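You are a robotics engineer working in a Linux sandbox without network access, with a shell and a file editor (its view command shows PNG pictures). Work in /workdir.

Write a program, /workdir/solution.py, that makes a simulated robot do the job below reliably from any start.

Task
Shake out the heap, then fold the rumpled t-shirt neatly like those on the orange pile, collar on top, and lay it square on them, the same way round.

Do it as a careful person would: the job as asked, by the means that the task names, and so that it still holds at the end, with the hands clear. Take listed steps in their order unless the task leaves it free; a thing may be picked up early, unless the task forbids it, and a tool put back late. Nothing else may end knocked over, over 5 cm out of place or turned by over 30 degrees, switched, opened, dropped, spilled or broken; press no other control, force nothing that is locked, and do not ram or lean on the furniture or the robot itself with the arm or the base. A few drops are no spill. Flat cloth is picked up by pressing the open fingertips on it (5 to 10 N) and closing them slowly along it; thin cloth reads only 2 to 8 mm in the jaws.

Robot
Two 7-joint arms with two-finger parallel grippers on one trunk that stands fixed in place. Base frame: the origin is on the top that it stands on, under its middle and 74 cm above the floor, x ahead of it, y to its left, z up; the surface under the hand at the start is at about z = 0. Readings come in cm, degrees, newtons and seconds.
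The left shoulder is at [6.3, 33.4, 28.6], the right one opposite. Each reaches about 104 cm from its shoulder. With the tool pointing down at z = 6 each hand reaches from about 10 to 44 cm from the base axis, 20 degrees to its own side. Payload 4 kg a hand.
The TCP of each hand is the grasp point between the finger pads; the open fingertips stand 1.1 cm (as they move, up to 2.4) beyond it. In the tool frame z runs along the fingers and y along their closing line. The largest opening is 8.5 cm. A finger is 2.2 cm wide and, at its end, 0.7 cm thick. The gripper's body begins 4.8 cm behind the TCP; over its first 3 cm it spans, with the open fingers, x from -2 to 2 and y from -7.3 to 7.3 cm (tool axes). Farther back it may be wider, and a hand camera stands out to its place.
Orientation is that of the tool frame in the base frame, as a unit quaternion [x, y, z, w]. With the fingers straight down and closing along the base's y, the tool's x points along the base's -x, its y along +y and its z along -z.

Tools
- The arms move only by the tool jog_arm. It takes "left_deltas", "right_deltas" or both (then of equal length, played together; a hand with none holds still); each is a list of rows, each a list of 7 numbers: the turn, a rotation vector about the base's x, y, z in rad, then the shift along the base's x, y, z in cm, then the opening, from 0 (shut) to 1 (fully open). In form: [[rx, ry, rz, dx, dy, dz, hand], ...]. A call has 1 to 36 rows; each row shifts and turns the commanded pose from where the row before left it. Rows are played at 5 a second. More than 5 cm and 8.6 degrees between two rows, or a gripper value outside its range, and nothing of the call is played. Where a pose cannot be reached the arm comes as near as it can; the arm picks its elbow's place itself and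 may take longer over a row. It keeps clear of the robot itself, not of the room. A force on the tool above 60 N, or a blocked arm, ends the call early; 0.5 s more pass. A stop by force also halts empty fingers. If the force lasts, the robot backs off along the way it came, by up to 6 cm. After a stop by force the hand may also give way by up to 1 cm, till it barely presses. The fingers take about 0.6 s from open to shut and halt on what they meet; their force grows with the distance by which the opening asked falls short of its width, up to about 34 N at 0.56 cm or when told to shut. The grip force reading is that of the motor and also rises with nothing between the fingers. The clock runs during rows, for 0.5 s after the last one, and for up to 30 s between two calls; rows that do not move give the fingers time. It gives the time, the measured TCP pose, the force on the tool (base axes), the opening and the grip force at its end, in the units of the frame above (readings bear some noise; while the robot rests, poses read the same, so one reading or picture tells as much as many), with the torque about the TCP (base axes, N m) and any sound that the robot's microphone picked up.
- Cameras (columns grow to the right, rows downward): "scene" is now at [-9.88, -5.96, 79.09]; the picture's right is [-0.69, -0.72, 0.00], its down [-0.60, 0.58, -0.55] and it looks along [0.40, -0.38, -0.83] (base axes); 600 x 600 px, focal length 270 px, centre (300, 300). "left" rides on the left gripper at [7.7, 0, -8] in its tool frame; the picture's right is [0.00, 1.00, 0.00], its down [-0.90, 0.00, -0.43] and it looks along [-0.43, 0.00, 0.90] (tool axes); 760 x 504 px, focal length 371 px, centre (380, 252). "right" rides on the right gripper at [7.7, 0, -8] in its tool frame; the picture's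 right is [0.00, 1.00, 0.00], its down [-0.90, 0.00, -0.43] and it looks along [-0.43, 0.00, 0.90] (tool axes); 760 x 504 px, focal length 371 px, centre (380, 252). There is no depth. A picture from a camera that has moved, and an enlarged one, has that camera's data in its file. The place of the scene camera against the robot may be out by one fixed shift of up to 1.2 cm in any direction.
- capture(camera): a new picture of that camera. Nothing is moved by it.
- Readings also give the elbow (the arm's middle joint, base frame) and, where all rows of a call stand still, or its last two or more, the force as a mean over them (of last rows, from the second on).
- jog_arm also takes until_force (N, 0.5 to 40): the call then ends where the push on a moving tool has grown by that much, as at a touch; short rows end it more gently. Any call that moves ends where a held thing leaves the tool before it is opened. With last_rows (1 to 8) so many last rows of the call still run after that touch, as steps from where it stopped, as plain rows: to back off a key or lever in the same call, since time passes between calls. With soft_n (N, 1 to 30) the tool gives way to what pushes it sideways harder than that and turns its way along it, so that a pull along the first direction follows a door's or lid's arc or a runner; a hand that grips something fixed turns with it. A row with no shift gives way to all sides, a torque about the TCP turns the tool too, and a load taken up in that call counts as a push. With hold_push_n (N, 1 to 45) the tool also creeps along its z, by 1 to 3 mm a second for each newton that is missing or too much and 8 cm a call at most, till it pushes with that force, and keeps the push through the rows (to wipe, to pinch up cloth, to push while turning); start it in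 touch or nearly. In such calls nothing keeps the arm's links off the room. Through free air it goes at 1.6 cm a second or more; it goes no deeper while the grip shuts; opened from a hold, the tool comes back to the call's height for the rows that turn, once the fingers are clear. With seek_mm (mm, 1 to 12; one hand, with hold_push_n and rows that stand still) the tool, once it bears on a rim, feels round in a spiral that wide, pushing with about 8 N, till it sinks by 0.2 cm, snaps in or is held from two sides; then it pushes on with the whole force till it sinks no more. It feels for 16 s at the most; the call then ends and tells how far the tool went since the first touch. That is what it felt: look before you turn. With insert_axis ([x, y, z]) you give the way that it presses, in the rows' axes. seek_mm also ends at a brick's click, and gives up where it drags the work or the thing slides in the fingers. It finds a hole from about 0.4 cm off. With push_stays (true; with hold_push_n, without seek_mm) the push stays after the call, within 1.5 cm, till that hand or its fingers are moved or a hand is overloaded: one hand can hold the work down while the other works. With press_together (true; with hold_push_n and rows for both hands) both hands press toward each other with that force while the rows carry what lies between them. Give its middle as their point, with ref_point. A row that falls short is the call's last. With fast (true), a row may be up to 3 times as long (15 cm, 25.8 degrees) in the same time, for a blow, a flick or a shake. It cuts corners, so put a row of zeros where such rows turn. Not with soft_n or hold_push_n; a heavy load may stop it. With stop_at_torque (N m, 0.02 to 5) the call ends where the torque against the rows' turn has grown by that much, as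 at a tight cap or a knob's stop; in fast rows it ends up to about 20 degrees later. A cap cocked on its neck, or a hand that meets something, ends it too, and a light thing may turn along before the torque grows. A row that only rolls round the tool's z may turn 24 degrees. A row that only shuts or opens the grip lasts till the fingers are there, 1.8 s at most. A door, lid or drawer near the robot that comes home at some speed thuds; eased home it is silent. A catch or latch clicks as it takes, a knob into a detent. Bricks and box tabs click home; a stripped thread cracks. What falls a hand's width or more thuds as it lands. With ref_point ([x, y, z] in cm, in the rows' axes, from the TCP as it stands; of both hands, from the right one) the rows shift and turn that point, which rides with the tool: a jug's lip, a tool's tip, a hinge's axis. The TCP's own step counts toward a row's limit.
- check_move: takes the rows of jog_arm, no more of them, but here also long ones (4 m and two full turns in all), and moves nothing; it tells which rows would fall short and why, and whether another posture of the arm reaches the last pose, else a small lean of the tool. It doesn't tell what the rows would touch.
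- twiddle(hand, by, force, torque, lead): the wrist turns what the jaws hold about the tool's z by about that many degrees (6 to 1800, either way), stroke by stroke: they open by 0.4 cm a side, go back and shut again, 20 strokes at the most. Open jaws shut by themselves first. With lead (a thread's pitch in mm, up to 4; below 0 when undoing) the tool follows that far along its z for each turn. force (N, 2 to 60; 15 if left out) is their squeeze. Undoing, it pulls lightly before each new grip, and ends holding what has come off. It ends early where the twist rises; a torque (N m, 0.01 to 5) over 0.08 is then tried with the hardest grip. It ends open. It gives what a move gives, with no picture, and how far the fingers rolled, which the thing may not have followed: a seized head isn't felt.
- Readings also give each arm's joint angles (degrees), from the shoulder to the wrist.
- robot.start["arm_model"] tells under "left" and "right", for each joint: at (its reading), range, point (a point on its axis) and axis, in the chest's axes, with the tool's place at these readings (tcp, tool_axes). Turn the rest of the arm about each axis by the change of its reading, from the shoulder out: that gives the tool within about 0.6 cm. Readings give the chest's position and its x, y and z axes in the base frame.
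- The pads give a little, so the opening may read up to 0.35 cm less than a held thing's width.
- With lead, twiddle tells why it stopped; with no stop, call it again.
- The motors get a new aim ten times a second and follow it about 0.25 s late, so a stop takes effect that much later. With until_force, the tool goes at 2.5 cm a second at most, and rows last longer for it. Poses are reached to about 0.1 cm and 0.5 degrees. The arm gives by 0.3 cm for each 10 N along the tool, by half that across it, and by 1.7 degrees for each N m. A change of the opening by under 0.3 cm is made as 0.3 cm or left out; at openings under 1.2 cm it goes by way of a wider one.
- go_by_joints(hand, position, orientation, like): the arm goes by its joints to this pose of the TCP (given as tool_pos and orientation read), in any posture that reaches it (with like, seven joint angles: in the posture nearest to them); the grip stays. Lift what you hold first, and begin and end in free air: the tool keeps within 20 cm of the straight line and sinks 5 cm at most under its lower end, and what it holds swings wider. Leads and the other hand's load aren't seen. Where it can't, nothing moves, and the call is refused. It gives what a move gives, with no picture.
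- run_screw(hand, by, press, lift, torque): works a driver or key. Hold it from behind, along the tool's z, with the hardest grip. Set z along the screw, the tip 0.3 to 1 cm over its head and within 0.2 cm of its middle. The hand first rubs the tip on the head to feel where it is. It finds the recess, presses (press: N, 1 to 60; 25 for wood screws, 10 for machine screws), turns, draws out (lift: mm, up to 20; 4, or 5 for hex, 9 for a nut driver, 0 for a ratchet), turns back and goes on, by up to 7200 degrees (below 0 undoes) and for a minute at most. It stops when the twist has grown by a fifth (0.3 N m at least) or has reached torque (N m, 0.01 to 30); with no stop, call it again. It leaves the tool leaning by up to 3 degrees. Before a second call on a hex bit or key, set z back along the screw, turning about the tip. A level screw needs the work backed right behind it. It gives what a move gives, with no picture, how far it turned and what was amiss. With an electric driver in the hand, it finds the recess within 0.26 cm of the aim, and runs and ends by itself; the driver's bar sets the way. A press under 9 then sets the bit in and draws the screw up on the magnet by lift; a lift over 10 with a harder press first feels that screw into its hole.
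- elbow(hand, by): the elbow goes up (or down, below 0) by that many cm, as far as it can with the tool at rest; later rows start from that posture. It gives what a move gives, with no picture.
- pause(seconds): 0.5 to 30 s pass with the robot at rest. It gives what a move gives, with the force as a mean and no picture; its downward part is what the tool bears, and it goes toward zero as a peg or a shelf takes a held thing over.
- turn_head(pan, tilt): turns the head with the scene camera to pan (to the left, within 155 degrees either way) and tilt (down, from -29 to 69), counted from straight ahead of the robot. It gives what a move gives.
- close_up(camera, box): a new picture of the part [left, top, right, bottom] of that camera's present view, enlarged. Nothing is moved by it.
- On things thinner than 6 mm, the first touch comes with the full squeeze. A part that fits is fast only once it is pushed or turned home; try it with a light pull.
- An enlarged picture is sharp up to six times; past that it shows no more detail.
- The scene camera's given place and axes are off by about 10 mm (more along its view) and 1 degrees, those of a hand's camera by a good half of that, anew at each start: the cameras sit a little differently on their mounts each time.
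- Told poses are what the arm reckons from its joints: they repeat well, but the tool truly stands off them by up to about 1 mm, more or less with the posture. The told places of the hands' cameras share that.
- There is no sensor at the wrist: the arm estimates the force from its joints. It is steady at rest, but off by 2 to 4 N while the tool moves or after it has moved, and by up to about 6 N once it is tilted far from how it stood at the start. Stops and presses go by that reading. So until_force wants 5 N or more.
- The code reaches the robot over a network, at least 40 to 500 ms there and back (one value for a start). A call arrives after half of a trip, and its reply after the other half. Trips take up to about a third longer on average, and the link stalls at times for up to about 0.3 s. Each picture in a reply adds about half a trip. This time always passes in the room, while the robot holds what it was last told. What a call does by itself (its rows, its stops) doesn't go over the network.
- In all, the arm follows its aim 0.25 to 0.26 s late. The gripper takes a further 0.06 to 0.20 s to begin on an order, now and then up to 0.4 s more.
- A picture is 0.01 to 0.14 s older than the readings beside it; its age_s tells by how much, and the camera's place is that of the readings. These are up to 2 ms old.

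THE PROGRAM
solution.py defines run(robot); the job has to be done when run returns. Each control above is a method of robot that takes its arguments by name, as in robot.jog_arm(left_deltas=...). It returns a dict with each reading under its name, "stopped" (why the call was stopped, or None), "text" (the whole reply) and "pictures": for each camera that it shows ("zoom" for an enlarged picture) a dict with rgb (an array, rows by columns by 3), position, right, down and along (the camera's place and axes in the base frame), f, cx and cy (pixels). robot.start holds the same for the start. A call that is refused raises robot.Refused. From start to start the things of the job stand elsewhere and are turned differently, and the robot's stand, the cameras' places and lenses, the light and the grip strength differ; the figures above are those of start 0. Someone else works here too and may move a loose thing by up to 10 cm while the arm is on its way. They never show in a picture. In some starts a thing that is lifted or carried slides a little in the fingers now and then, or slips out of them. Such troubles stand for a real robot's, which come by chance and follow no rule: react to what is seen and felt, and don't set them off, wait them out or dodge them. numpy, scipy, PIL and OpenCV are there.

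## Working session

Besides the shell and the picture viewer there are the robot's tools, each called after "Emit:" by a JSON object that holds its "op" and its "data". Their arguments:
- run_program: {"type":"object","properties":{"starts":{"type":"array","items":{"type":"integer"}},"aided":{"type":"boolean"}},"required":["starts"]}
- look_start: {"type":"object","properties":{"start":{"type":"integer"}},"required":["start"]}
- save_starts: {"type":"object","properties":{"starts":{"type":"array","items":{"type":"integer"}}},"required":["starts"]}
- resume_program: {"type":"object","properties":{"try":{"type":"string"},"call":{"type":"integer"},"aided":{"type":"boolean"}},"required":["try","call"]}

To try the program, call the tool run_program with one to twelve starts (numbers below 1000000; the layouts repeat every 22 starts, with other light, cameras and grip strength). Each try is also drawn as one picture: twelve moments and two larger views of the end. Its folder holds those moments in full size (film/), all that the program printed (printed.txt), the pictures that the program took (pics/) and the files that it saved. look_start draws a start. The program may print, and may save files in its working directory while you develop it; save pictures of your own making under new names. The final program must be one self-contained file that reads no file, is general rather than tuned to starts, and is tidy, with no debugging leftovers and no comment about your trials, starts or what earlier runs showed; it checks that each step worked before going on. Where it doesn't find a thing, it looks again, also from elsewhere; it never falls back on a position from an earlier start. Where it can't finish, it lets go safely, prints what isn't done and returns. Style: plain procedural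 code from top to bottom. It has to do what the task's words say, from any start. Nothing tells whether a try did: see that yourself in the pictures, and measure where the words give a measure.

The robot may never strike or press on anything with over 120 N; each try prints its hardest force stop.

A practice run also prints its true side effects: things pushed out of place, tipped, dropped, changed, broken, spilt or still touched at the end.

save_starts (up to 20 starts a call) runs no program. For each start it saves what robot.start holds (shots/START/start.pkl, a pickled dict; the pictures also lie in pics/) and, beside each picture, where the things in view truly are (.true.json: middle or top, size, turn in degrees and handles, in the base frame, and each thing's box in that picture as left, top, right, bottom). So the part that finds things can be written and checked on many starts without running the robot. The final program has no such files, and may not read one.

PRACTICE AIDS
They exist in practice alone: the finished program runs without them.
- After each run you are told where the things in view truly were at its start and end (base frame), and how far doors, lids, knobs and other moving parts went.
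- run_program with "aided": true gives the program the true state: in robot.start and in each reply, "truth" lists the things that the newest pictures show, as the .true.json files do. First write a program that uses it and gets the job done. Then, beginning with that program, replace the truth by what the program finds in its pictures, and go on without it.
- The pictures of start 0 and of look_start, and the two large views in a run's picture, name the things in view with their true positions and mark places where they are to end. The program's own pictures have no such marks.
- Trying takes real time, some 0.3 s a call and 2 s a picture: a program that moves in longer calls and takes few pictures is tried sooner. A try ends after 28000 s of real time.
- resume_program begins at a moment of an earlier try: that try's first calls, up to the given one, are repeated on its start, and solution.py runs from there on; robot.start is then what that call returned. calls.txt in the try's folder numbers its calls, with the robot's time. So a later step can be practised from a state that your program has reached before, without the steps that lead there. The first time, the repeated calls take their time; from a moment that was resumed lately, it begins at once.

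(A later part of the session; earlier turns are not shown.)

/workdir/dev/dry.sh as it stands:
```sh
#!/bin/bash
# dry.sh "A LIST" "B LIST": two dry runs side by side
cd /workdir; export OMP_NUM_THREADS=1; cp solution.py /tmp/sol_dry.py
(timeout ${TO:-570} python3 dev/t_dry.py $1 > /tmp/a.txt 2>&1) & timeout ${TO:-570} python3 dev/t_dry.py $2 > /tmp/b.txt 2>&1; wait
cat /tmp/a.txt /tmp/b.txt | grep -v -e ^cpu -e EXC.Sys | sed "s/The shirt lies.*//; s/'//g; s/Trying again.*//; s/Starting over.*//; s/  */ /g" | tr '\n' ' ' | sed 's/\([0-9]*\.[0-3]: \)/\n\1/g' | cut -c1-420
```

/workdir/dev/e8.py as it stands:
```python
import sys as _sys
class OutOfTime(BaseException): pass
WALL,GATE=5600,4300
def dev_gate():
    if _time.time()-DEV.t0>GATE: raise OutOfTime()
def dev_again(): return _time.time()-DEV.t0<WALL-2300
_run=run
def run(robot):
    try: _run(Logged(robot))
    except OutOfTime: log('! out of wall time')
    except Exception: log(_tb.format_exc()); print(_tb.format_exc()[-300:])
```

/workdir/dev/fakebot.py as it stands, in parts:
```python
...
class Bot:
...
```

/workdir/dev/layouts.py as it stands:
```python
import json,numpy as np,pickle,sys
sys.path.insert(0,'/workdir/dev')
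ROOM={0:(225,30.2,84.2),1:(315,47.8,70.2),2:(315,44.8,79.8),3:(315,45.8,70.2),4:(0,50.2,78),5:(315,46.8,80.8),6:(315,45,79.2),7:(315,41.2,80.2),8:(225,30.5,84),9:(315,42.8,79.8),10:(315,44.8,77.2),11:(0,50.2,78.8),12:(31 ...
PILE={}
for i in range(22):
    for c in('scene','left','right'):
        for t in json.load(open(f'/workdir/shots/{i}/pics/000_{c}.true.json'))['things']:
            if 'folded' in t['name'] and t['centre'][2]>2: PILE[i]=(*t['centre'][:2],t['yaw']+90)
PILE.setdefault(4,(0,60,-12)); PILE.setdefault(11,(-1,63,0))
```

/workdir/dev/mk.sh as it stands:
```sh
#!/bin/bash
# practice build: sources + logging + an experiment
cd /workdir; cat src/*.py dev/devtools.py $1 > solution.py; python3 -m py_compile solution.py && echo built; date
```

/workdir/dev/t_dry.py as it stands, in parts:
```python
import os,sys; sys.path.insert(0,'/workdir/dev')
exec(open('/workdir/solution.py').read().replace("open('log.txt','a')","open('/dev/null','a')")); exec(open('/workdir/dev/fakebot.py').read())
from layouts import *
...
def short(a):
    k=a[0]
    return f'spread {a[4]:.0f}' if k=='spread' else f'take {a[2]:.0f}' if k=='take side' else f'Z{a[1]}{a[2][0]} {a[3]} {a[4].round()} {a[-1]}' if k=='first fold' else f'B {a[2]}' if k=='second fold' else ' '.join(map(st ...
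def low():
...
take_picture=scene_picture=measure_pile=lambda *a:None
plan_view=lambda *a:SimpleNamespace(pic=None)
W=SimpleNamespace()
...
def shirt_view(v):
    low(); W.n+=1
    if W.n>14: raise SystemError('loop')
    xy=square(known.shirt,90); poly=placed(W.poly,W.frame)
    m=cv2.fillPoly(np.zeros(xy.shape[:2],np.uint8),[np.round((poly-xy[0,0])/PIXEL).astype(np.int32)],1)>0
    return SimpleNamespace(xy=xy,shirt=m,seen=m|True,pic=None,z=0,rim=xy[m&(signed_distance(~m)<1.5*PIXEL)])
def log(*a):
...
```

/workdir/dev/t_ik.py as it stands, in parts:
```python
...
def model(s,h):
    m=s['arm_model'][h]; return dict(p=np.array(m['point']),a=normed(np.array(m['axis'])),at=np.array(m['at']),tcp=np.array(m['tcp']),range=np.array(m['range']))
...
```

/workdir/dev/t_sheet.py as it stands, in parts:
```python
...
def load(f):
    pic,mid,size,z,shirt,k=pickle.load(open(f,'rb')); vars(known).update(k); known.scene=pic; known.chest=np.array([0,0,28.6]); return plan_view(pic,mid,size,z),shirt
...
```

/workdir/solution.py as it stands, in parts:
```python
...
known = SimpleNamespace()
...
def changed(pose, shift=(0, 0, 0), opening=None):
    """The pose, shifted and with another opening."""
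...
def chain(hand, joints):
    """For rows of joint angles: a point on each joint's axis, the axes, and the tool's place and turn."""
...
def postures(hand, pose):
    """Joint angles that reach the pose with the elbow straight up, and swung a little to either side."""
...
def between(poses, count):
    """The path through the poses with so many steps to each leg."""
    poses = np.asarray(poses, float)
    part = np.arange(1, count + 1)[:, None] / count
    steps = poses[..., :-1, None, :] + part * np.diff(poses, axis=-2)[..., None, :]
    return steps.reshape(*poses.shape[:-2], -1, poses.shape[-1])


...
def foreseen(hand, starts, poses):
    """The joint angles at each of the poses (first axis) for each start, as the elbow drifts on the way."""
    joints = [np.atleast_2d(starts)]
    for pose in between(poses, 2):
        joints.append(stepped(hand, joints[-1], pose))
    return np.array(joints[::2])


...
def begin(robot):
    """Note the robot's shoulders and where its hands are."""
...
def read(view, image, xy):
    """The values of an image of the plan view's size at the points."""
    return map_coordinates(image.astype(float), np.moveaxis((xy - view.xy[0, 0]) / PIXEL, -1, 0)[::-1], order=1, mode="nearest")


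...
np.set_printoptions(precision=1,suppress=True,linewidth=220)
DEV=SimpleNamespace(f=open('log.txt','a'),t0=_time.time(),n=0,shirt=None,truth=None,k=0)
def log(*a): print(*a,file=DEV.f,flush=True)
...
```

```bash
cd /workdir; sed -i 's/^plan_view=lambda \*a:SimpleNamespace(pic=None)/plan_view=lambda *a:SimpleNamespace(pic=None,seen=np.ones(1))/' dev/t_dry.py; bash dev/mk.sh dev/e8.py; rm -rf /tmp/cache; V=1 bash dev/dry.sh "4.0 4.1" "11.0 11.1" > /dev/null; cut -c1-400 /tmp/a.txt; echo; cut -c1-400 /tmp/b.txt
```

```text
built
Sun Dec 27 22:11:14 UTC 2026
4.0: places stacking [24.9 21.8 13.9 24.6]
places 1 left None False [(270, [19.0, 18.0, 180.0]), (496, [19.0, 25.0, 180.0]), (575, [27.0, 22.0, 170.0]), (685, [16.0, 15.0, 190.0])]
places stacking [17.1 16.9 15.9 13.9]
places 1 left None True [(110, [21.0, 17.0, 180.0]), (164, [25.0, 26.0, 170.0]), (175, [21.0, 23.0, 180.0]), (236, [27.0, 20.0, 170.0])]
places stacking [20.5  7.6 43.9  7.5]
places 1 right None False [(692, [31.0, -25.0, 4.0]), (942, [36.0, -21.0, 10.0]), (1074, [31.0, -26.0, 350.0]), (1169, [38.0, -14.0, 20.0])]
places stacking [70.2  8.3 34.9 12.9]
places 1 right None True [(433, [23.0, -24.0, 336.0]), (552, [38.0, -23.0, 10.0]), (673, [35.0, -27.0, 0.0]), (766, [29.0, -25.0, 0.0])]
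places stacking [12.  10.7 21.5 13.9]
places -1 left None False [(524, [33.0, 21.0, 170.0]), (755, [29.0, 25.0, 180.0]), (834, [38.0, 14.0, 160.0]), (1661, [17.0, 20.0, 210.0])]
places stacking [12.  10.6 12.  11.9]
places -1 left None True [(492, [33.0, 21.0, 170.0]), (973, [31.0, 25.0, 180.0]), (1037, [38.0, 43.0, 170.0]), (1370, [29.0, 22.0, 190.0])]
places stacking [11.8 11.4 18.3 92.7]
places -1 right None False [(564, [26.0, -15.0, 10.0]), (596, [27.0, -22.0, 10.0]), (721, [16.0, -15.0, 350.0]), (786, [27.0, -28.0, 10.0])]
places stacking [13.4 15.5 92.7  9.1]
places -1 right None True [(217, [23.0, -18.0, 4.0]), (314, [25.0, -22.0, 10.0]), (380, [27.0, -28.0, 10.0]), (381, [29.0, -16.0, 10.0])]
places 1 left left False [(256, [17.0, 16.0, 170.0]), (283, [6.0, 21.0, 190.0]), (307, [49.0, 19.0, 90.0]), (320, [45.0, 30.0, 100.0])]
places 1 left left True [(69, [23.0, 20.0, 170.0]), (78, [19.0, 17.0, 180.0]), (103, [21.0, 23.0, 180.0]), (151, [14.0, 19.0, 190.0])]
places -1 left left False [(161, [5.0, 5.0, 270.0]), (206, [2.0, 1.0, 280.0]), (228, [47.0, -1.0, 90.0]), (281, [48.0, -9.0, 100.0])]
places 1 right left False [(209, [2.0, -1.0, 260.0]), (321, [47.0, -2.0, 70.0]), (334, [48.0, 5.0, 80.0]), (442, [49.0, 19.0, 90.0])]
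places 1 right left True [(169, [48.0, 5.0, 80.0]), (176, [45.0, 8.0, 100.0]), (239, [49.0, 13.0, 90.0]), (536, [2.0, -1.0, 260.0])]
places -1 right left False [(116, [4.0, 7.0, 274.0]), (287, [47.0, -21.0, 90.0]), (373, [6.0, 26.0, 250.0]), (460, [5.0, 23.0, 270.0])]
places spread [(60, [47.0, -7.0, 90.0], np.int64(1), 22, 'left'), (71, [17.0, 9.0, 70.0], np.int64(-1), 22, 'right'), (71, [43.0, 2.0, 100.0], np.int64(1), 22, 'left'), (74, [15.0, -11.0, 110.0], np.int64(-1), 22, 'left'), (96, [15.0, 33.0, 70.0], np.int64(-1), 22, 'right')]
    EXC TypeError: 'NoneType' object is not subscriptable [('hang_by_side', 2004), ('take_far_corner', 24), ('take_far_corner', 1517)]
cpu 93.0 sim 22.0 resets 0
4.1:     EXC TypeError: 'NoneType' object is not subscriptable [('hang_by_side', 2004), ('take_far_corner', 24), ('take_far_corner', 1517)]
cpu 4.6 sim 22.0 resets 0

11.0: places stacking [16.5 10.2 12.   8.7]
places 1 left None False [(266, [19.0, 18.0, 180.0]), (454, [19.0, 47.0, 180.0]), (493, [19.0, 25.0, 180.0]), (573, [27.0, 22.0, 170.0])]
places stacking [11.   9.3  9.8  8.8]
places 1 left None True [(108, [21.0, 17.0, 180.0]), (161, [25.0, 26.0, 170.0]), (172, [21.0, 23.0, 180.0]), (234, [27.0, 20.0, 170.0])]
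places stacking [19.2  6.3 41.5  5.9]
places 1 right None False [(692, [31.0, -25.0, 4.0]), (942, [36.0, -21.0, 10.0]), (1074, [31.0, -26.0, 350.0]), (1169, [38.0, -14.0, 20.0])]
places stacking [10.8  6.7 30.3 27. ]
places 1 right None True [(415, [23.0, -24.0, 336.0]), (552, [38.0, -23.0, 10.0]), (672, [35.0, -27.0, 0.0]), (770, [29.0, -25.0, 0.0])]
places stacking [ 8.1  8.2 15.9  9.3]
places -1 left None False [(522, [33.0, 21.0, 170.0]), (753, [29.0, 25.0, 180.0]), (832, [38.0, 14.0, 160.0]), (1659, [17.0, 20.0, 210.0])]
places stacking [8.  7.9 7.5 8.2]
places -1 left None True [(490, [33.0, 21.0, 170.0]), (972, [31.0, 25.0, 180.0]), (1034, [38.0, 43.0, 170.0]), (1369, [29.0, 22.0, 190.0])]
places stacking [ 7.5  7.9  9.5 88.5]
places -1 right None False [(562, [26.0, -15.0, 10.0]), (595, [27.0, -22.0, 10.0]), (718, [16.0, -15.0, 350.0]), (784, [27.0, -28.0, 10.0])]
places stacking [ 8.   9.6 88.5  7.2]
places -1 right None True [(215, [23.0, -18.0, 4.0]), (312, [25.0, -22.0, 10.0]), (378, [27.0, -28.0, 10.0]), (380, [29.0, -16.0, 10.0])]
places 1 left left False [(253, [47.0, 19.0, 90.0]), (256, [17.0, 16.0, 170.0]), (283, [6.0, 21.0, 190.0]), (345, [47.0, 26.0, 100.0])]
places 1 left left True [(69, [23.0, 20.0, 170.0]), (78, [19.0, 17.0, 180.0]), (103, [21.0, 23.0, 180.0]), (125, [10.0, 51.0, 190.0])]
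places -1 left left False [(161, [5.0, 5.0, 270.0]), (206, [2.0, 1.0, 280.0]), (228, [47.0, -1.0, 90.0]), (280, [48.0, -9.0, 100.0])]
places 1 right left False [(208, [2.0, -1.0, 260.0]), (320, [47.0, -2.0, 70.0]), (334, [48.0, 5.0, 80.0]), (441, [49.0, 19.0, 90.0])]
places 1 right left True [(169, [48.0, 5.0, 80.0]), (176, [45.0, 8.0, 100.0]), (238, [49.0, 13.0, 90.0]), (535, [2.0, -1.0, 260.0])]
places -1 right left False [(115, [4.0, 7.0, 274.0]), (287, [47.0, -21.0, 90.0]), (373, [6.0, 26.0, 250.0]), (460, [5.0, 23.0, 270.0])]
places spread [(60, [47.0, -7.0, 90.0], np.int64(1), 22, 'left'), (71, [17.0, 9.0, 70.0], np.int64(-1), 22, 'right'), (71, [43.0, 2.0, 100.0], np.int64(1), 22, 'left'), (74, [15.0, -11.0, 110.0], np.int64(-1), 22, 'left'), (96, [15.0, 33.0, 70.0], np.int64(-1), 22, 'right')]
    EXC TypeError: 'NoneType' object is not subscriptable [('hang_by_side', 2004), ('take_far_corner', 24), ('take_far_corner', 1517)]
cpu 94.3 sim 18.4 resets 0
11.1:     EXC TypeError: 'NoneType' object is not subscriptable [('hang_by_side', 2004), ('take_far_corner', 24), ('take_far_corner', 1517)]
cpu 6.4 sim 18.4 resets 0
```

```bash
cd /workdir; sed -i 's/seen=m|True,pic=None,z=0/seen=m|True,pic=known.scene,z=0/' dev/t_dry.py; bash dev/dry.sh "4.0 4.1 4.2 4.3 19.0 8.0 8.1" "11.0 11.1 11.2 11.3 2.0 0.0 0.1"
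```

```text
4.0: spread 71+87 sw22 rr | LOW -9.7 right [ 10. -16. 8.] | SHORT 13.5 | take 32 | Z1l 392 [ 19. 17. 180.] False | take 22 | Z1l 225 [ 21. 17. 180.] True | B 59 | S 85 | ! move 493 | DONE  
4.1: spread 71+87 sw22 rr | LOW -9.7 right [ 10. -16. 8.] | SHORT 13.5 | take 32 | Z1l 225 [ 21. 17. 180.] True | B 57 | S 79 | ! move 475 | DONE  
4.2: spread 71+87 sw22 rr | LOW -9.7 right [ 10. -16. 8.] | SHORT 13.5 | take 50 | ! straighten | Z1l 389 [ 19. 17. 180.] False | LOW -5.2 right [41. -5. 50.] | take 20 | Z1l 225 [ 21. 17. 180.] True | B 55 | SHORT 1.6 | S 105 | ! move 502 | DONE  
4.3: spread 71+87 sw22 rr | LOW -9.7 right [ 10. -16. 8.] | SHORT 13.5 | take 50 | ! straighten | Z1l 223 [ 21. 17. 180.] True | LOW -5.2 right [41. -5. 50.] | B 60 | S 90 | ! move 484 | DONE  
19.0: spread 33+29 sw0 rr | take 11 | Z-1r 370 [ 19. -22. 0.] False | take 8 | Z1r 300 [55. -1. 60.] True | B 11 | S 58 | ! move 14 | DONE  
8.0: spread 25+30 sw22 rl | take 28 | Z-1r 96 [ 14. -26. 330.] True | B 7 | S 21 | ! move 17 | DONE  
8.1: spread 25+30 sw22 rl | take 28 | Z-1r 164 [ 13. -26. 330.] False | take 33 | Z-1r 95 [ 14. -26. 330.] True | B 7 | S 23 | ! move 21 | DONE  
11.0: spread 71+87 sw22 rr | LOW -9.7 right [ 10. -16. 8.] | SHORT 13.5 | take 32 | Z1l 390 [ 19. 17. 180.] False | take 46 | Z1l 223 [ 21. 17. 180.] True | B 135 |  FAILED an arm would come too near something [fold_second_side, fold_over, fold_over, pinch, play, safe_rows] | B 137 |  FAILED an arm would come too near something [fold_second_side, fold_over, fold_over, pinch, play, safe_rows] | B 139 |  FAILED an arm 
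11.1: spread 71+87 sw22 rr | LOW -9.7 right [ 10. -16. 8.] | SHORT 13.5 | take 32 | Z1l 223 [ 21. 17. 180.] True | B 34 | S 45 | ! move 419 | DONE  
11.2: spread 71+87 sw22 rr | LOW -9.7 right [ 10. -16. 8.] | SHORT 13.5 | take 50 | ! straighten | Z1l 387 [ 19. 17. 180.] False | LOW -5.2 right [41. -5. 50.] | take 15 | Z1l 222 [ 21. 17. 180.] True | B 23 | S 42 | ! move 458 | DONE  
11.3: spread 71+87 sw22 rr | LOW -9.7 right [ 10. -16. 8.] | SHORT 13.5 | take 50 | ! straighten | Z1l 221 [ 21. 17. 180.] True | LOW -5.2 right [41. -5. 50.] | B 18 | S 38 | ! move 501 | DONE  
2.0: spread 29+30 sw22 ll | take 19 | Z1r 242 [57. 6. 70.] False | take 32 | Z1r 230 [57. 6. 70.] True | LOW -2.1 right [ 38. -21. 49.] | B 18 | S 102 | ! straighten | LOW -15.9 left [18. 29. 3.] | SHORT 6.0 | ! move 14 | DONE  
0.0: spread 42+38 sw22 rr | take 21 | Z-1r 130 [ 13. -22. 330.] True | B 7 | S 62 | ! move 18 | DONE  
0.1: spread 42+38 sw22 rr | take 21 | Z1r 164 [ 14. -20. 300.] True | B 15 | S 13 | ! move 13 | DONE  
```

```bash
cd /workdir; for d in runs/017_start*; do echo $d; grep -h -e "^first fold" -e "^! fold" -e "^! move" $d/log.txt | cut -c1-70 | tr '\n' '|' | sed 's/span[^|]*//g; s/first fold/Z/g; s/  */ /g' | cut -c1-330; echo; done; cat dev/layouts.py | cut -c1-300; cat dev/fakebot.py
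```

```text
runs/017_start1

runs/017_start13
Z -1 right 107 [ 48.8 -12.8 50. ] |Z -1 right 114 [ 48.8 -12.8 50. ] |Z 1 right 109 [60.4 6.8 60. ] |! fold 6|

runs/017_start16
Z -1 left 112 [ 64.4 25.2 120. ] |Z 1 left 114 [58.1 8.8 70. ] |! fold 8|! fold 36|! move 19|

runs/017_start17
Z -1 right 461 [55.6 -1.5 50. ] |

runs/017_start19
Z 1 right 345 [ 8.9 7.2 260. ] |

runs/017_start2
Z 1 right 168 [58.1 -0.5 60. ] |Z 1 right 285 [52.8 4.1 70. ] |Z 1 right 165 [58.1 -0.5 60. ] |! fold 74|! fold 25|! move 15|

runs/017_start3
Z -1 right 481 [ 14.6 6.6 308. ] |

runs/017_start5
Z -1 right 95 [ 41.2 -12.4 30. ] |Z -1 right 96 [ 41.2 -12.4 30. ] |Z 1 right 81 [55. 5.6 50. ] |! fold 9|! fold 17|! move 25|

runs/017_start6
Z -1 right 137 [ 45.4 -15.8 46. ] |Z -1 right 130 [ 45.4 -15.8 46. ] |

runs/017_start7
Z 1 right 214 [51. 5.6 50. ] |Z 1 right 140 [53. 3.6 50. ] |Z 1 right 223 [51. 5.6 50. ] |

runs/017_start8
Z -1 right 144 [ 15. -27.6 330. ] |Z -1 right 94 [ 16. -26.7 336. ] |

runs/017_start9
Z -1 right 173 [ 30.6 -16.7 14. ] |Z 1 right 113 [57.9 3.6 64. ] |! fold 12|! fold 29|! move 13|

import json,numpy as np,pickle,sys
sys.path.insert(0,'/workdir/dev')
ROOM={0:(225,30.2,84.2),1:(315,47.8,70.2),2:(315,44.8,79.8),3:(315,45.8,70.2),4:(0,50.2,78),5:(315,46.8,80.8),6:(315,45,79.2),7:(315,41.2,80.2),8:(225,30.5,84),9:(315,42.8,79.8),10:(315,44.8,77.2),11:(0,50.2,78.8),12:(315,45.8,70.2),13:(315,44.8,79.8),14:(225,30.2,84.2),15:(315,44.2,78.8),16:(315,44
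PILE={}
for i in range(22):
    for c in('scene','left','right'):
        for t in json.load(open(f'/workdir/shots/{i}/pics/000_{c}.true.json'))['things']:
            if 'folded' in t['name'] and t['centre'][2]>2: PILE[i]=(*t['centre'][:2],t['yaw']+90)
PILE.setdefault(4,(0,60,-12)); PILE.setdefault(11,(-1,63,0))
# kinematic stand-in for catching plain bugs before a real try (exec'd after solution.py)
import pickle
class Bot:
    Refused=RuntimeError
    def __init__(s,i):
        s.start=pickle.load(open(f'/workdir/shots/{i}/start.pkl','rb')); s.r={k:v for k,v in s.start.items() if k!='pictures'}; s.low=(9,None); s.resets=s.short=0
    def jog_arm(s,**k):
        r=s.r=dict(s.r); r['stopped']=None; r['text']=''
        n=len(k.get('left_deltas',k.get('right_deltas',[]))); assert 0<n<=36
        cs={h:9 for h in HANDS}
        for i in range(n):
            P={}
            for h in HANDS:
                if h+'_deltas' in k:
                    row=k[h+'_deltas'][i]; lim=3 if k.get('fast') else 1
                    assert np.linalg.norm(row[3:6])<=5*lim and np.degrees(np.linalg.norm(row[:3]))<=8.6*lim,row
                    r[h+'_tool_pos']=list(np.add(r[h+'_tool_pos'],row[3:6])); r[h+'_orientation']=list((Rotation.from_rotvec(row[:3])*Rotation.from_quat(r[h+'_orientation'])).as_quat()); r[h+'_width']=max(row[6]*8.5,0.25)
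                P[h]=poses_of(r[h+'_tool_pos'],Rotation.from_quat(r[h+'_orientation']),r[h+'_width'])[0]
                j=np.array([r[h+'_joint angles']])
                for _ in range(3): j=stepped(h,j,P[h])
                r[h+'_joint angles']=list(j[0])
                off=np.linalg.norm(chain(h,j)[2][0]-P[h][:3])
                if off>1.5 and h+'_deltas' in k: s.short=max(s.short,round(off,1))
            for h in HANDS:
                c=clearance(h,P[h],arm_shape(OTHER[h],P[OTHER[h]],np.array(r[OTHER[h]+'_joint angles']))[0],np.array(r[h+'_joint angles']))[0]
                cs[h]=min(cs[h],round(c,1))
                if c<s.low[0] and h+'_deltas' in k: s.low=(round(c,1),h,P[h].round(),np.round(r[h+'_joint angles']))
        r['time']=round(r['time']+0.5+0.2*n,1)
        if os.environ.get('T'): print('\n   ',[f.name for f in _tb.extract_stack()][-5:-2],n,*[f'{h[0]}{P[h].round()} j{np.round(r[h+"_joint angles"])[[0,2,3,5]]} c{cs[h]}' for h in HANDS if h+'_deltas' in k],end='')
        return r
    def go_by_joints(s,hand,position,orientation,like):
        s.r=dict(s.r); s.r[hand+'_joint angles']=like; s.r['time']+=2; s.resets+=1; return s.r
    def elbow(s,hand,by):
        s.r=dict(s.r); j=np.array([s.r[hand+'_joint angles']]); s.r['time']+=1.5; s.resets+=1
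        for _ in range(12):
            j[0,2]-=np.sign(j[0,2])*min(max(abs(j[0,2])-20,0),6); j=stepped(hand,j,known.pose[hand],np.arange(7)!=2)
        s.r[hand+'_joint angles']=list(j[0]); return s.r
```

```bash
cd /workdir; cat > /tmp/pl.py <<'E'
import pickle,glob,numpy as np
np.set_printoptions(precision=0,suppress=True)
import sys; sys.path.insert(0,'/workdir/dev')
from layouts import *
for i in sorted(set(int(f.split('/')[-1].split('_')[0]) for f in glob.glob('/tmp/cache/*.pkl'))):
    if len(sys.argv)>1 and str(i) not in sys.argv[1:]: continue
    print(i,ROOM[i],np.round(PILE[i]))
    for f in sorted(glob.glob(f'/tmp/cache/{i}_first*.pkl')):
        print('   ',f.split('places_')[1][:-4],[(round(c),fr.round().astype(int).tolist(),'T'*t) for c,fr,t in pickle.load(open(f,'rb'))])
E
python3 /tmp/pl.py 2 19; grep -h "^places [-1]" runs/017_start2/log.txt runs/017_start19/log.txt | cut -c1-200; grep -h "pile at" runs/017_start2/log.txt runs/017_start19/log.txt
```

```text
2 (315, 44.8, 79.8) [ 37.  38. -50.]
    -1_left [(213, [57, 10, 110], 'T'), (246, [61, 14, 110], 'T'), (250, [57, 5, 90], 'T'), (256, [57, 10, 110], '')]
    -1_left_right [(105, [53, 6, 100], ''), (162, [50, 9, 120], ''), (171, [57, 5, 90], ''), (185, [53, 1, 90], '')]
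    -1_right [(244, [29, -19, 14], ''), (258, [24, -20, 4], 'T'), (386, [57, 10, 110], 'T'), (403, [25, -20, 10], 'T')]
    -1_right_right [(158, [48, -1, 70], ''), (235, [42, -10, 60], ''), (346, [6, -21, 350], ''), (375, [6, -18, 340], '')]
    1_left [(183, [57, 6, 70], 'T'), (299, [58, 6, 70], ''), (321, [54, -1, 60], 'T'), (411, [14, 20, 210], '')]
    1_left_right [(44, [53, 6, 74], ''), (59, [54, 11, 80], ''), (66, [11, 12, 250], ''), (89, [8, 7, 260], '')]
    1_right [(110, [57, 6, 70], ''), (147, [54, -1, 60], ''), (187, [58, 3, 60], ''), (761, [60, 11, 80], '')]
    1_right_right [(50, [57, 6, 70], ''), (85, [54, -1, 60], ''), (148, [49, -2, 70], ''), (181, [53, 2, 70], '')]
19 (315, 45.2, 79.8) [ 35.  36. -56.]
    -1_left [(223, [57, 10, 110], 'T'), (274, [61, 14, 110], 'T'), (291, [64, 19, 120], 'T'), (319, [61, 12, 110], '')]
    -1_left_right [(147, [55, 8, 110], ''), (169, [51, -1, 90], ''), (188, [55, 3, 90], ''), (232, [56, 5, 100], '')]
    -1_right [(292, [29, -23, 14], 'T'), (471, [59, 10, 110], ''), (598, [55, 8, 110], 'T'), (719, [56, 7, 100], 'T')]
    -1_right_right [(141, [19, -22, 0], 'T'), (203, [23, -22, 10], 'T'), (250, [14, -25, 350], 'T'), (274, [14, -22, 340], 'T')]
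    1_left [(239, [56, 3, 66], ''), (311, [55, 18, 100], 'T'), (393, [25, 24, 170], 'T'), (403, [56, 18, 110], 'T')]
    1_left_right [(69, [54, 3, 70], ''), (119, [10, 9, 260], ''), (160, [6, 5, 260], ''), (161, [48, 5, 80], '')]
    1_right [(154, [55, -1, 60], ''), (483, [52, -5, 60], ''), (734, [56, 5, 80], ''), (738, [57, 14, 100], '')]
    1_right_right [(72, [9, 9, 256], ''), (163, [50, 5, 80], ''), (169, [9, 8, 250], ''), (197, [53, 2, 70], '')]
places 1 left None [(188, [10.0, 24.0, 220.0]), (288, [57.0, 6.0, 70.0]), (436, [54.0, -1.0, 60.0]), (498, [14.0, 20.0, 210.0])]
places 1 right None [(116, [58.0, -1.0, 60.0]), (669, [57.0, 4.0, 70.0]), (811, [55.0, 12.0, 100.0]), (873, [56.0, 16.0, 110.0])]
places -1 left None [(162, [59.0, 10.0, 96.0]), (211, [57.0, 12.0, 110.0]), (257, [57.0, 7.0, 90.0]), (271, [60.0, 17.0, 120.0])]
places -1 right None [(239, [29.0, -19.0, 14.0]), (444, [21.0, -21.0, 0.0]), (503, [55.0, 4.0, 80.0]), (512, [57.0, 5.0, 90.0])]
places 1 left right [(48, [12.0, 13.0, 250.0]), (62, [10.0, 9.0, 260.0]), (84, [10.0, 19.0, 240.0]), (88, [14.0, 15.0, 240.0])]
places -1 left right [(93, [51.0, 5.0, 100.0]), (123, [57.0, 12.0, 110.0]), (154, [57.0, 5.0, 90.0]), (209, [46.0, 0.0, 70.0])]
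places 1 right right [(49, [9.0, 7.0, 260.0]), (53, [11.0, 12.0, 250.0]), (75, [53.0, 4.0, 70.0]), (150, [49.0, -2.0, 70.0])]
places -1 right right [(112, [44.0, -18.0, 50.0]), (151, [46.0, 0.0, 70.0]), (155, [44.0, -8.0, 60.0]), (353, [6.0, -21.0, 350.0])]
places 1 left None [(383, [13.0, 21.0, 220.0]), (590, [57.0, 14.0, 100.0]), (637, [12.0, 18.0, 210.0]), (657, [58.0, 18.0, 110.0])]
places 1 right None [(123, [53.0, -4.0, 60.0]), (703, [50.0, -5.0, 60.0]), (753, [57.0, 14.0, 100.0]), (850, [56.0, 16.0, 110.0])]
places -1 left None [(192, [58.0, 11.0, 100.0]), (251, [57.0, 10.0, 110.0]), (285, [61.0, 14.0, 110.0]), (360, [64.0, 19.0, 120.0])]
places -1 right None [(497, [58.0, 10.0, 110.0]), (825, [55.0, 3.0, 90.0]), (896, [54.0, 11.0, 120.0]), (1147, [14.0, 22.0, 240.0])]
places 1 left right [(66, [9.0, 7.0, 260.0]), (89, [13.0, 12.0, 250.0]), (166, [6.0, 5.0, 260.0]), (184, [7.0, 8.0, 250.0])]
places -1 left right [(94, [55.0, 5.0, 90.0]), (171, [56.0, 7.0, 100.0]), (228, [55.0, 10.0, 110.0]), (244, [56.0, 13.0, 120.0])]
places 1 right right [(54, [9.0, 7.0, 260.0]), (138, [7.0, 8.0, 250.0]), (153, [51.0, 0.0, 70.0]), (198, [55.0, 4.0, 70.0])]
places -1 right right [(138, [45.0, -9.0, 62.0]), (243, [42.0, -10.0, 60.0]), (357, [6.0, -21.0, 350.0]), (375, [4.0, -20.0, 340.0])]
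! pile at [ 37.2  37.9 309.8] [23.2 20.7] 91 3.200000000000001
! pile at [ 35.4  35.3 302. ] [23.2 20.7] 92 3.400000000000001
```

```bash
cd /workdir; export OMP_NUM_THREADS=1; (T=1 python3 dev/t_dry.py 2.0 > /tmp/a.txt 2>&1) & T=1 python3 dev/t_dry.py 4.1 > /tmp/b.txt 2>&1; wait; grep -n -A22 "S 1" /tmp/a.txt | cut -c1-260 | sed 's/  */ /g'; echo; grep -n -B8 -A6 "c-[0-9]" /tmp/b.txt | cut -c1-260 | sed 's/  */ /g' | head -50
```

```text
70: ['travel', '<genexpr>', 'went'] 8 l[36. 38. 22. 10. -0. 0. 4.] j[ -0. 11. 119. 56.] c1.7 r[ 32. -11. 36. 120. 0. -0. 4.] j[ 20. -21. 92. 83.] c1.7S 102 | 
71- ['travel', '<genexpr>', 'went'] 8 l[ 22. 29. 10. 25. -23. -14. 4.] j[ -1. 8. 135. 48.] c3.7 r[ 15. 9. 10. 115. -12. 35. 4.] j[ 51. -9. 134. 25.] c3.6
72- ['fold_over', 'fold_over', 'pinch'] 3 l[ 18. 29. 3. 25. -23. -14. 4.] j[-59. -88. 143. 66.] c-15.9 r[ 11. 9. 3. 115. -12. 35. 4.] j[ 90. 34. 140. 57.] c-7.4
73- ['fold_over', 'fold_over', 'pinch'] 14 l[ 19. 27. 3. 25. -23. -14. 0.] j[-51. -85. 142. 67.] c1.7 r[ 13. 10. 3. 115. -12. 35. 0.] j[ 88. 34. 138. 57.] c-7.4
74- ['fold_over', 'fold_over', 'follow'] 15 l[ 45. 18. 17. 25. -17. -10. 0.] j[-26. -93. 89. 91.] c2.4 r[ 37. 1. 16. 115. 25. 22. 0.] j[ 83. 41. 131. 9.] c-5.6
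75- ['fold_over', 'fold_over', 'follow'] 8 l[ 58. 13. 5. 25. -17. -10. 0.] j[-11. -83. 60. 92.] c3.0 r[ 50. -4. 4. 115. 39. 16. 0.] j[ 89. 81. 131. 63.] c-11.2
76- ['fold_over', 'fold_over', 'release'] 5 l[ 63. 12. 12. 25. -17. -10. 4.] j[ -3. -84. 39. 103.] c-0.7 r[ 50. -6. 11. 115. 39. 16. 4.] j[ 88. 92. 134. 66.] c-4.0
77- ['travel', '<genexpr>', 'went'] 9 l[37. 27. 35. 79. -0. 20. 8.] j[-32. -90. 93. 105.] c2.0
78- ['<genexpr>', 'went', 'went'] 3 l[36. 28. 22. 70. -0. 0. 4.] j[ 15. 6. 119. 56.] c7.8
79- ['<genexpr>', 'went', 'went'] 5 l[ 38. 45. 36. 100. -0. 0. 4.] j[-1. 21. 93. 83.] c8.7
80- ['<genexpr>', 'went', 'went'] 8 l[29. 52. 22. 40. 0. 0. 4.] j[-15. 28. 119. 56.] c7.6! straighten | 
81- ['look_down', 'travel', 'travel'] 3 l[29. 52. 36. 40. 0. 0. 4.] j[-12. 27. 99. 83.] c9
82- ['look_down', 'travel', 'travel'] 3 r[ 50. -6. 25. 115. 39. 16. 4.] j[ 90. 66. 124. 12.] c3.2
83- ['travel', '<genexpr>', 'went'] 9 l[36. 28. 22. 70. -0. 0. 4.] j[ 3. -8. 118. 56.] c7.9 r[42. 4. 34. 56. 7. 7. 8.] j[47. 1. 75. 74.] c4.2LOW -15.9 left [18. 29. 3.] | SHORT 6.0 | ! move 14 | 
84- ['travel', '<genexpr>', 'went'] 6 l[38. 19. 10. 84. 8. -3. 4.] j[ 19. -6. 130. 22.] c3.4 r[28. 4. 10. 54. 13. 5. 4.] j[ 72. 7. 118. 26.] c3.4
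85- ['retried', 'lay_on_pile', 'pinch'] 3 l[38. 19. 3. 84. 8. -3. 4.] j[ 23. -1. 134. 6.] c2.1 r[32. 4. 3. 54. 13. 5. 4.] j[ 67. 8. 117. 14.] c2.1
86- ['retried', 'lay_on_pile', 'pinch'] 14 l[39. 19. 3. 84. 8. -3. 0.] j[ 21. -2. 131. 8.] c2.1 r[33. 3. 3. 54. 13. 5. 0.] j[ 64. 8. 118. 14.] c2.1
87- ['lay_on_pile', 'carry', 'follow'] 6 l[40. 19. 19. 84. 0. -0. 0.] j[ 14. -11. 112. 52.] c3.1 r[34. 3. 19. 54. -0. 10. 0.] j[ 30. -24. 103. 47.] c3.1
88- ['lay_on_pile', 'carry', 'follow'] 10 l[52. 34. 32. 55. 0. -0. 0.] j[-7. -9. 78. 81.] c3.1 r[ 39. 22. 32. 25. -10. 17. 0.] j[ 43. -19. 44. 85.] c3.1
89- ['lay_on_pile', 'settle', 'follow'] 4 l[52. 34. 32. 55. 0. -0. 0.] j[-7. -9. 78. 81.] c3.2 r[ 39. 22. 32. 25. -10. 17. 0.] j[ 43. -19. 44. 85.] c3.2
90- ['retried', 'lay_on_pile', 'follow'] 16 l[37. 51. 9. 55. 0. -0. 0.] j[-33. -5. 120. 33.] c3.2 r[ 25. 39. 8. 25. -10. 17. 0.] j[ 64. -15. 44. 59.] c3.2
91- ['retried', 'lay_on_pile', 'release'] 5 l[35. 53. 16. 55. 0. -0. 4.] j[-40. -6. 116. 46.] c3.2 r[ 24. 40. 16. 25. -10. 17. 4.] j[ 66. -15. 35. 70.] c3.2DONE The shirt lies folded on the pile.
92-cpu 44.5 sim 214.7 resets 16

18- ['shake_out', 'trail', 'follow'] 12 l[ 33. 23. 28. 0. -0. -30. 0.] j[ 20. 33. 121. 70.] c6.0
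19- ['travel', '<genexpr>', 'went'] 3 r[ 31. -12. 29. 119. -7. 7. 8.] j[ 44. 15. 105. 72.] c8.3
20- ['travel', '<genexpr>', 'went'] 17 r[ 28. -10. 10. -10. -10. 3. 4.] j[ 60. 29. 124. 44.] c6.4
21- ['shake_out', 'take_tip', 'pinch'] 2 r[ 28. -10. 3. -10. -10. 3. 4.] j[ 53. 21. 127. 32.] c5.6
22- ['shake_out', 'take_tip', 'pinch'] 14 r[ 28. -8. 3. -10. -10. 3. 0.] j[ 55. 21. 125. 33.] c5.6
23- ['spread', 'carry', 'follow'] 5 l[ 33. 23. 34. 12. -0. -10. 0.] j[ 29. 17. 106. 77.] c6.0 r[ 27. -8. 23. -10. -0. 0. 0.] j[ 89. 47. 115. 59.] c5.1
24- ['spread', 'carry', 'follow'] 10 l[46. 15. 41. 42. 39. 16. 0.] j[44. -7. 98. 71.] c2.0 r[ 47. -23. 41. 2. 55. 0. 0.] j[ 33. 1. 124. 33.] c1.2
25- ['spread', 'spread', 'follow'] 3 l[46. 22. 41. 48. 39. 16. 0.] j[ 39. -3. 105. 64.] c2.1 r[ 47. -30. 41. 2. 55. 0. 0.] j[ 35. 16. 127. 27.] c1.0
26: ['spread', 'shake', 'follow'] 8 l[46. 22. 41. 48. 39. 16. 0.] j[ 34. -7. 105. 64.] c2.3 r[ 47. -30. 41. 2. 55. 0. 0.] j[-54. -35. 126. 33.] c-6.0
27- ['spread', 'spread', 'follow'] 10 l[34. 29. 19. 62. 4. 17. 0.] j[ 26. -0. 126. 51.] c2.4 r[ 23. -21. 19. 2. 10. -12. 0.] j[-51. -74. 134. 53.] c1.2
28: ['spread', 'spread', 'follow'] 7 l[ 26. 33. 4. 72. -10. 17. 0.] j[ 25. 7. 139. 25.] c2.6 r[ 9. -15. 3. 2. -21. -21. 0.] j[-70. -77. 130. 115.] c-9.7
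29: ['spread', 'spread', 'release'] 5 l[ 27. 31. 11. 72. -10. 17. 4.] j[ 23. 2. 133. 44.] c2.7 r[ 11. -13. 10. 2. -21. -21. 4.] j[-72. -72. 123. 115.] c-8.5spread 71+87 sw22 rr | 
30: ['travel', '<genexpr>', 'went'] 9 l[36. 33. 22. 80. -0. 0. 4.] j[ 3. 4. 119. 56.] c4.4 r[ 34. -23. 22. 20. 0. -0. 4.] j[-104. -66. 117. 92.] c-6.0LOW -9.7 right [ 10. -16. 8.] | SHORT 13.5 | take 32 | 
31- ['<genexpr>', 'went', 'went'] 22 r[ 41. -11. 10. 175. -0. 2. 4.] j[-131. -150. 109. 45.] c1.0
32- ['<genexpr>', 'went', 'went'] 24 l[ 7. -13. 10. 10. -30. -4. 4.] j[ 56. -21. 100. 49.] c2.0
33- ['hang_by_side', 'take_side', 'pinch'] 3 l[ 10. -16. 3. 10. -30. -4. 4.] j[67. -0. 94. 51.] c0.7 r[ 41. -11. 3. 175. -0. 2. 4.] j[-139. -161. 112. 32.] c0.7
34- ['hang_by_side', 'take_side', 'pinch'] 14 l[ 10. -14. 3. 10. -30. -4. 0.] j[66. -1. 98. 49.] c1.0 r[ 41. -9. 3. 175. -0. 2. 0.] j[-136. -160. 110. 33.] c1.0
35- ['take_side', 'carry', 'follow'] 7 l[ 10. -14. 28. 10. -28. -11. 0.] j[67. 1. 92. 70.] c1.5 r[ 41. -9. 33. 175. -0. 10. 0.] j[-133. -151. 89. 76.] c1.5
36- ['take_side', 'carry', 'follow'] 15 l[ 36. 22. 48. -89. -0. -10. 0.] j[ 45. 35. 77. 102.] c4.1 r[ 36. -13. 57. 76. 10. 17. 0.] j[-125. -144. 60. 104.] c2.5
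--
47- ['travel', '<genexpr>', 'went'] 7 l[ 38. 15. 10. -91. -1. 10. 4.] j[ 46. 14. 112. 46.] c4.3 r[ 43. -19. 10. 59. 19. 34. 4.] j[-31. -33. 137. 18.] c2.9
48- ['fold_over', 'fold_over', 'pinch'] 3 l[ 38. 15. 3. -91. -1. 10. 4.] j[ 44. 12. 115. 34.] c4.3 r[ 46. -22. 3. 59. 19. 34. 4.] j[ 3. 19. 134. 52.] c0.1
49- ['fold_over', 'fold_over', 'pinch'] 14 l[ 36. 15. 3. -91. -1. 10. 0.] j[ 46. 12. 117. 33.] c4.3 r[ 44. -21. 3. 59. 19. 34. 0.] j[ 5. 21. 137. 53.] c0.1
50- ['fold_over', 'fold_over', 'follow'] 15 l[ 25. 14. 4. -91. 0. 10. 0.] j[ 62. 13. 133. 25.] c4.3 r[ 20. -21. 4. 59. -20. 0. 0.] j[ 46. 26. 139. 36.] c2.4
51- ['fold_over', 'fold_over', 'release'] 5 l[ 23. 13. 11. -91. 0. 10. 4.] j[ 69. 16. 129. 40.] c3.8 r[ 20. -21. 12. 59. -20. 0. 4.] j[ 54. 35. 135. 50.] c2.0
52- ['travel', '<genexpr>', 'went'] 5 l[ 34. 23. 22. -100. 0. 0. 4.] j[ 42. 24. 119. 56.] c5.2 r[ 36. -28. 22. 90. -0. -0. 4.] j[ 46. 40. 120. 56.] c4.3S 79 | 
53- ['travel', '<genexpr>', 'went'] 22 l[ 15. -27. 10. 29. -26. -10. 4.] j[74. 12. 71. 66.] c1.3 r[ 27. -32. 10. -31. -26. 20. 4.] j[ -1. 20. 125. 60.] c2.8
54- ['fold_over', 'fold_over', 'pinch'] 3 l[ 15. -27. 3. 29. -26. -10. 4.] j[67. -1. 72. 56.] c2.7 r[ 29. -29. 3. -31. -26. 20. 4.] j[ 0. 15. 122. 51.] c0.6
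55: ['fold_over', 'fold_over', 'pinch'] 11 l[ 14. -26. 3. 29. -26. -10. 1.] j[67. -2. 76. 53.] c2.7 r[ 30. -28. 3. -31. -26. 20. 1.] j[ 2. 14. 121. 52.] c-0.2
56: ['fold_over', 'fold_over', 'pinch'] 3 l[ 14. -26. 3. 29. -26. -10. 0.] j[67. -2. 77. 53.] c3.5 r[ 30. -28. 3. -31. -26. 20. 0.] j[ 2. 14. 121. 52.] c-0.3
57- ['fold_over', 'fold_over', 'follow'] 23 l[ 15. 16. 5. 29. -35. -19. 0.] j[ 16. -0. 139. 39.] c2.6 r[ 31. 13. 5. -31. -16. 39. 0.] j[ 33. -10. 111. 34.] c0.2
58- ['fold_over', 'fold_over', 'release'] 5 l[ 18. 21. 11. 29. -35. -19. 4.] j[ 12. 9. 134. 56.] c2.3 r[ 32. 13. 11. -31. -16. 39. 4.] j[ 35. -5. 108. 41.] c3.0
59- ['travel', '<genexpr>', 'went'] 15 l[ -3. 59. 37. -25. 7. -7. 8.] j[-12. 78. 96. 95.] c4.0
60- ['travel', '<genexpr>', 'went'] 6 r[ 22. 5. 34. -22. 0. 0. 8.] j[77. 14. 84. 82.] c5.4! move 475 | 
61- ['travel', '<genexpr>', 'went'] 7 r[ 38. -21. 36. -60. 0. -0. 4.] j[53. 36. 94. 83.] c4.8
62- ['travel', '<genexpr>', 'went'] 21 l[ 22. -6. 10. 14. -10. 6. 4.] j[ 42. -34. 98. 57.] c3.6
```

```bash
cd /workdir; cat > /tmp/t1.py <<'E'
import os,sys; sys.path.insert(0,'/workdir/dev')
exec(open('/workdir/solution.py').read().replace("open('log.txt','a')","open('/dev/null','a')")); exec(open('/workdir/dev/fakebot.py').read())
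b=Bot(4); begin(b)
print(known.model['right']['range'].T)
for h,p in (('right',np.array([47,-30,41,2,55,0,0.])),('left',np.array([22,29,10,25,-23,-14,3.5]))):
    j=postures(h,p)[0][None]; print(j)
    pts,axes,tcp,turn=chain(h,j)
    sl=np.concatenate([np.cross(axes, tcp[:, None] - pts), 30 * axes], 2).transpose(0, 2, 1)
    for fr in range(-1,7):
        s=np.linalg.svd(sl[0]*(np.arange(7)!=fr))[1]; print(fr,(100*s/s[0]).round(1))
    end=changed(p,[0,0,-11] if h=='right' else [-4,0,-7])
    ps=np.vstack([p,between([p,end,p],3)])
    print(foreseen(h,j,ps)[:,0])
E
python3 /tmp/t1.py
```

```text
[[-173. -124. -173.    4. -173. -115. -173.]
 [ 173.  124.  173.  143.  173.  115.  173.]]
[[ 10.4 -19.5   0.  127.   25.8  19.8 -28.5]]
-1 [100.   82.2  46.4  30.8  13.4   5.8]
0 [100.   63.3  44.9  31.   13.4   3.9]
1 [100.   86.8  51.2  14.8   6.6   0.3]
2 [100.   61.   46.8  30.7  12.8   2.6]
3 [100.   77.9  54.4  28.2   7.    0.2]
4 [100.   82.2  31.8  29.9  13.2   5.1]
5 [100.   90.2  50.8  32.8   6.6   1.6]
6 [100.   80.9  35.9  30.8  13.3   4.4]
[[ 10.4 -19.5   0.  127.   25.8  19.8 -28.5]
 [  3.7 -17.2  -4.4 132.8  29.7  11.2 -33. ]
 [-12.5 -13.9 -16.9 138.1  35.4   0.9 -39.2]
 [-47.2 -11.5 -46.1 142.7  30.7 -11.7 -34.5]
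 [-15.3 -13.9 -19.  138.   43.    0.3 -46.9]
 [ 11.  -17.2   0.8 132.9  39.3  12.8 -42.7]
 [ 18.9 -19.9   5.5 127.2  34.5  21.7 -37.1]]
[[ -7.   24.    0.  135.4 -14.9  46.4  -5.2]]
-1 [100.   69.8  44.2  26.7  19.1  14.8]
0 [100.   59.3  43.9  26.5  18.4  10.2]
1 [100.   74.4  47.3  20.8  16.1   0.6]
2 [100.   60.3  36.5  26.7  19.1  14.8]
3 [100.   85.8  59.7  33.9  21.3   0.8]
4 [100.   67.4  27.2  21.4  17.5   9.7]
5 [100.   79.2  48.7  29.5  17.6   1.9]
6 [100.   61.4  44.   26.6  18.7   6.8]
[[ -7.   24.    0.  135.4 -14.9  46.4  -5.2]
 [ -7.8  27.6  -0.6 138.9 -16.4  39.5  -2.8]
 [ -9.1  32.1  -1.9 142.1 -18.3  32.    0.1]
 [-39.8  39.5 -43.2 142.1  22.7  25.2 -47.9]
 [-38.1  40.6 -42.1 141.1  21.8  32.5 -47.8]
 [-41.5  37.5 -47.1 137.8  17.6  39.5 -45.4]
 [-44.2  34.7 -50.9 134.2  14.1  45.9 -43.3]]
```

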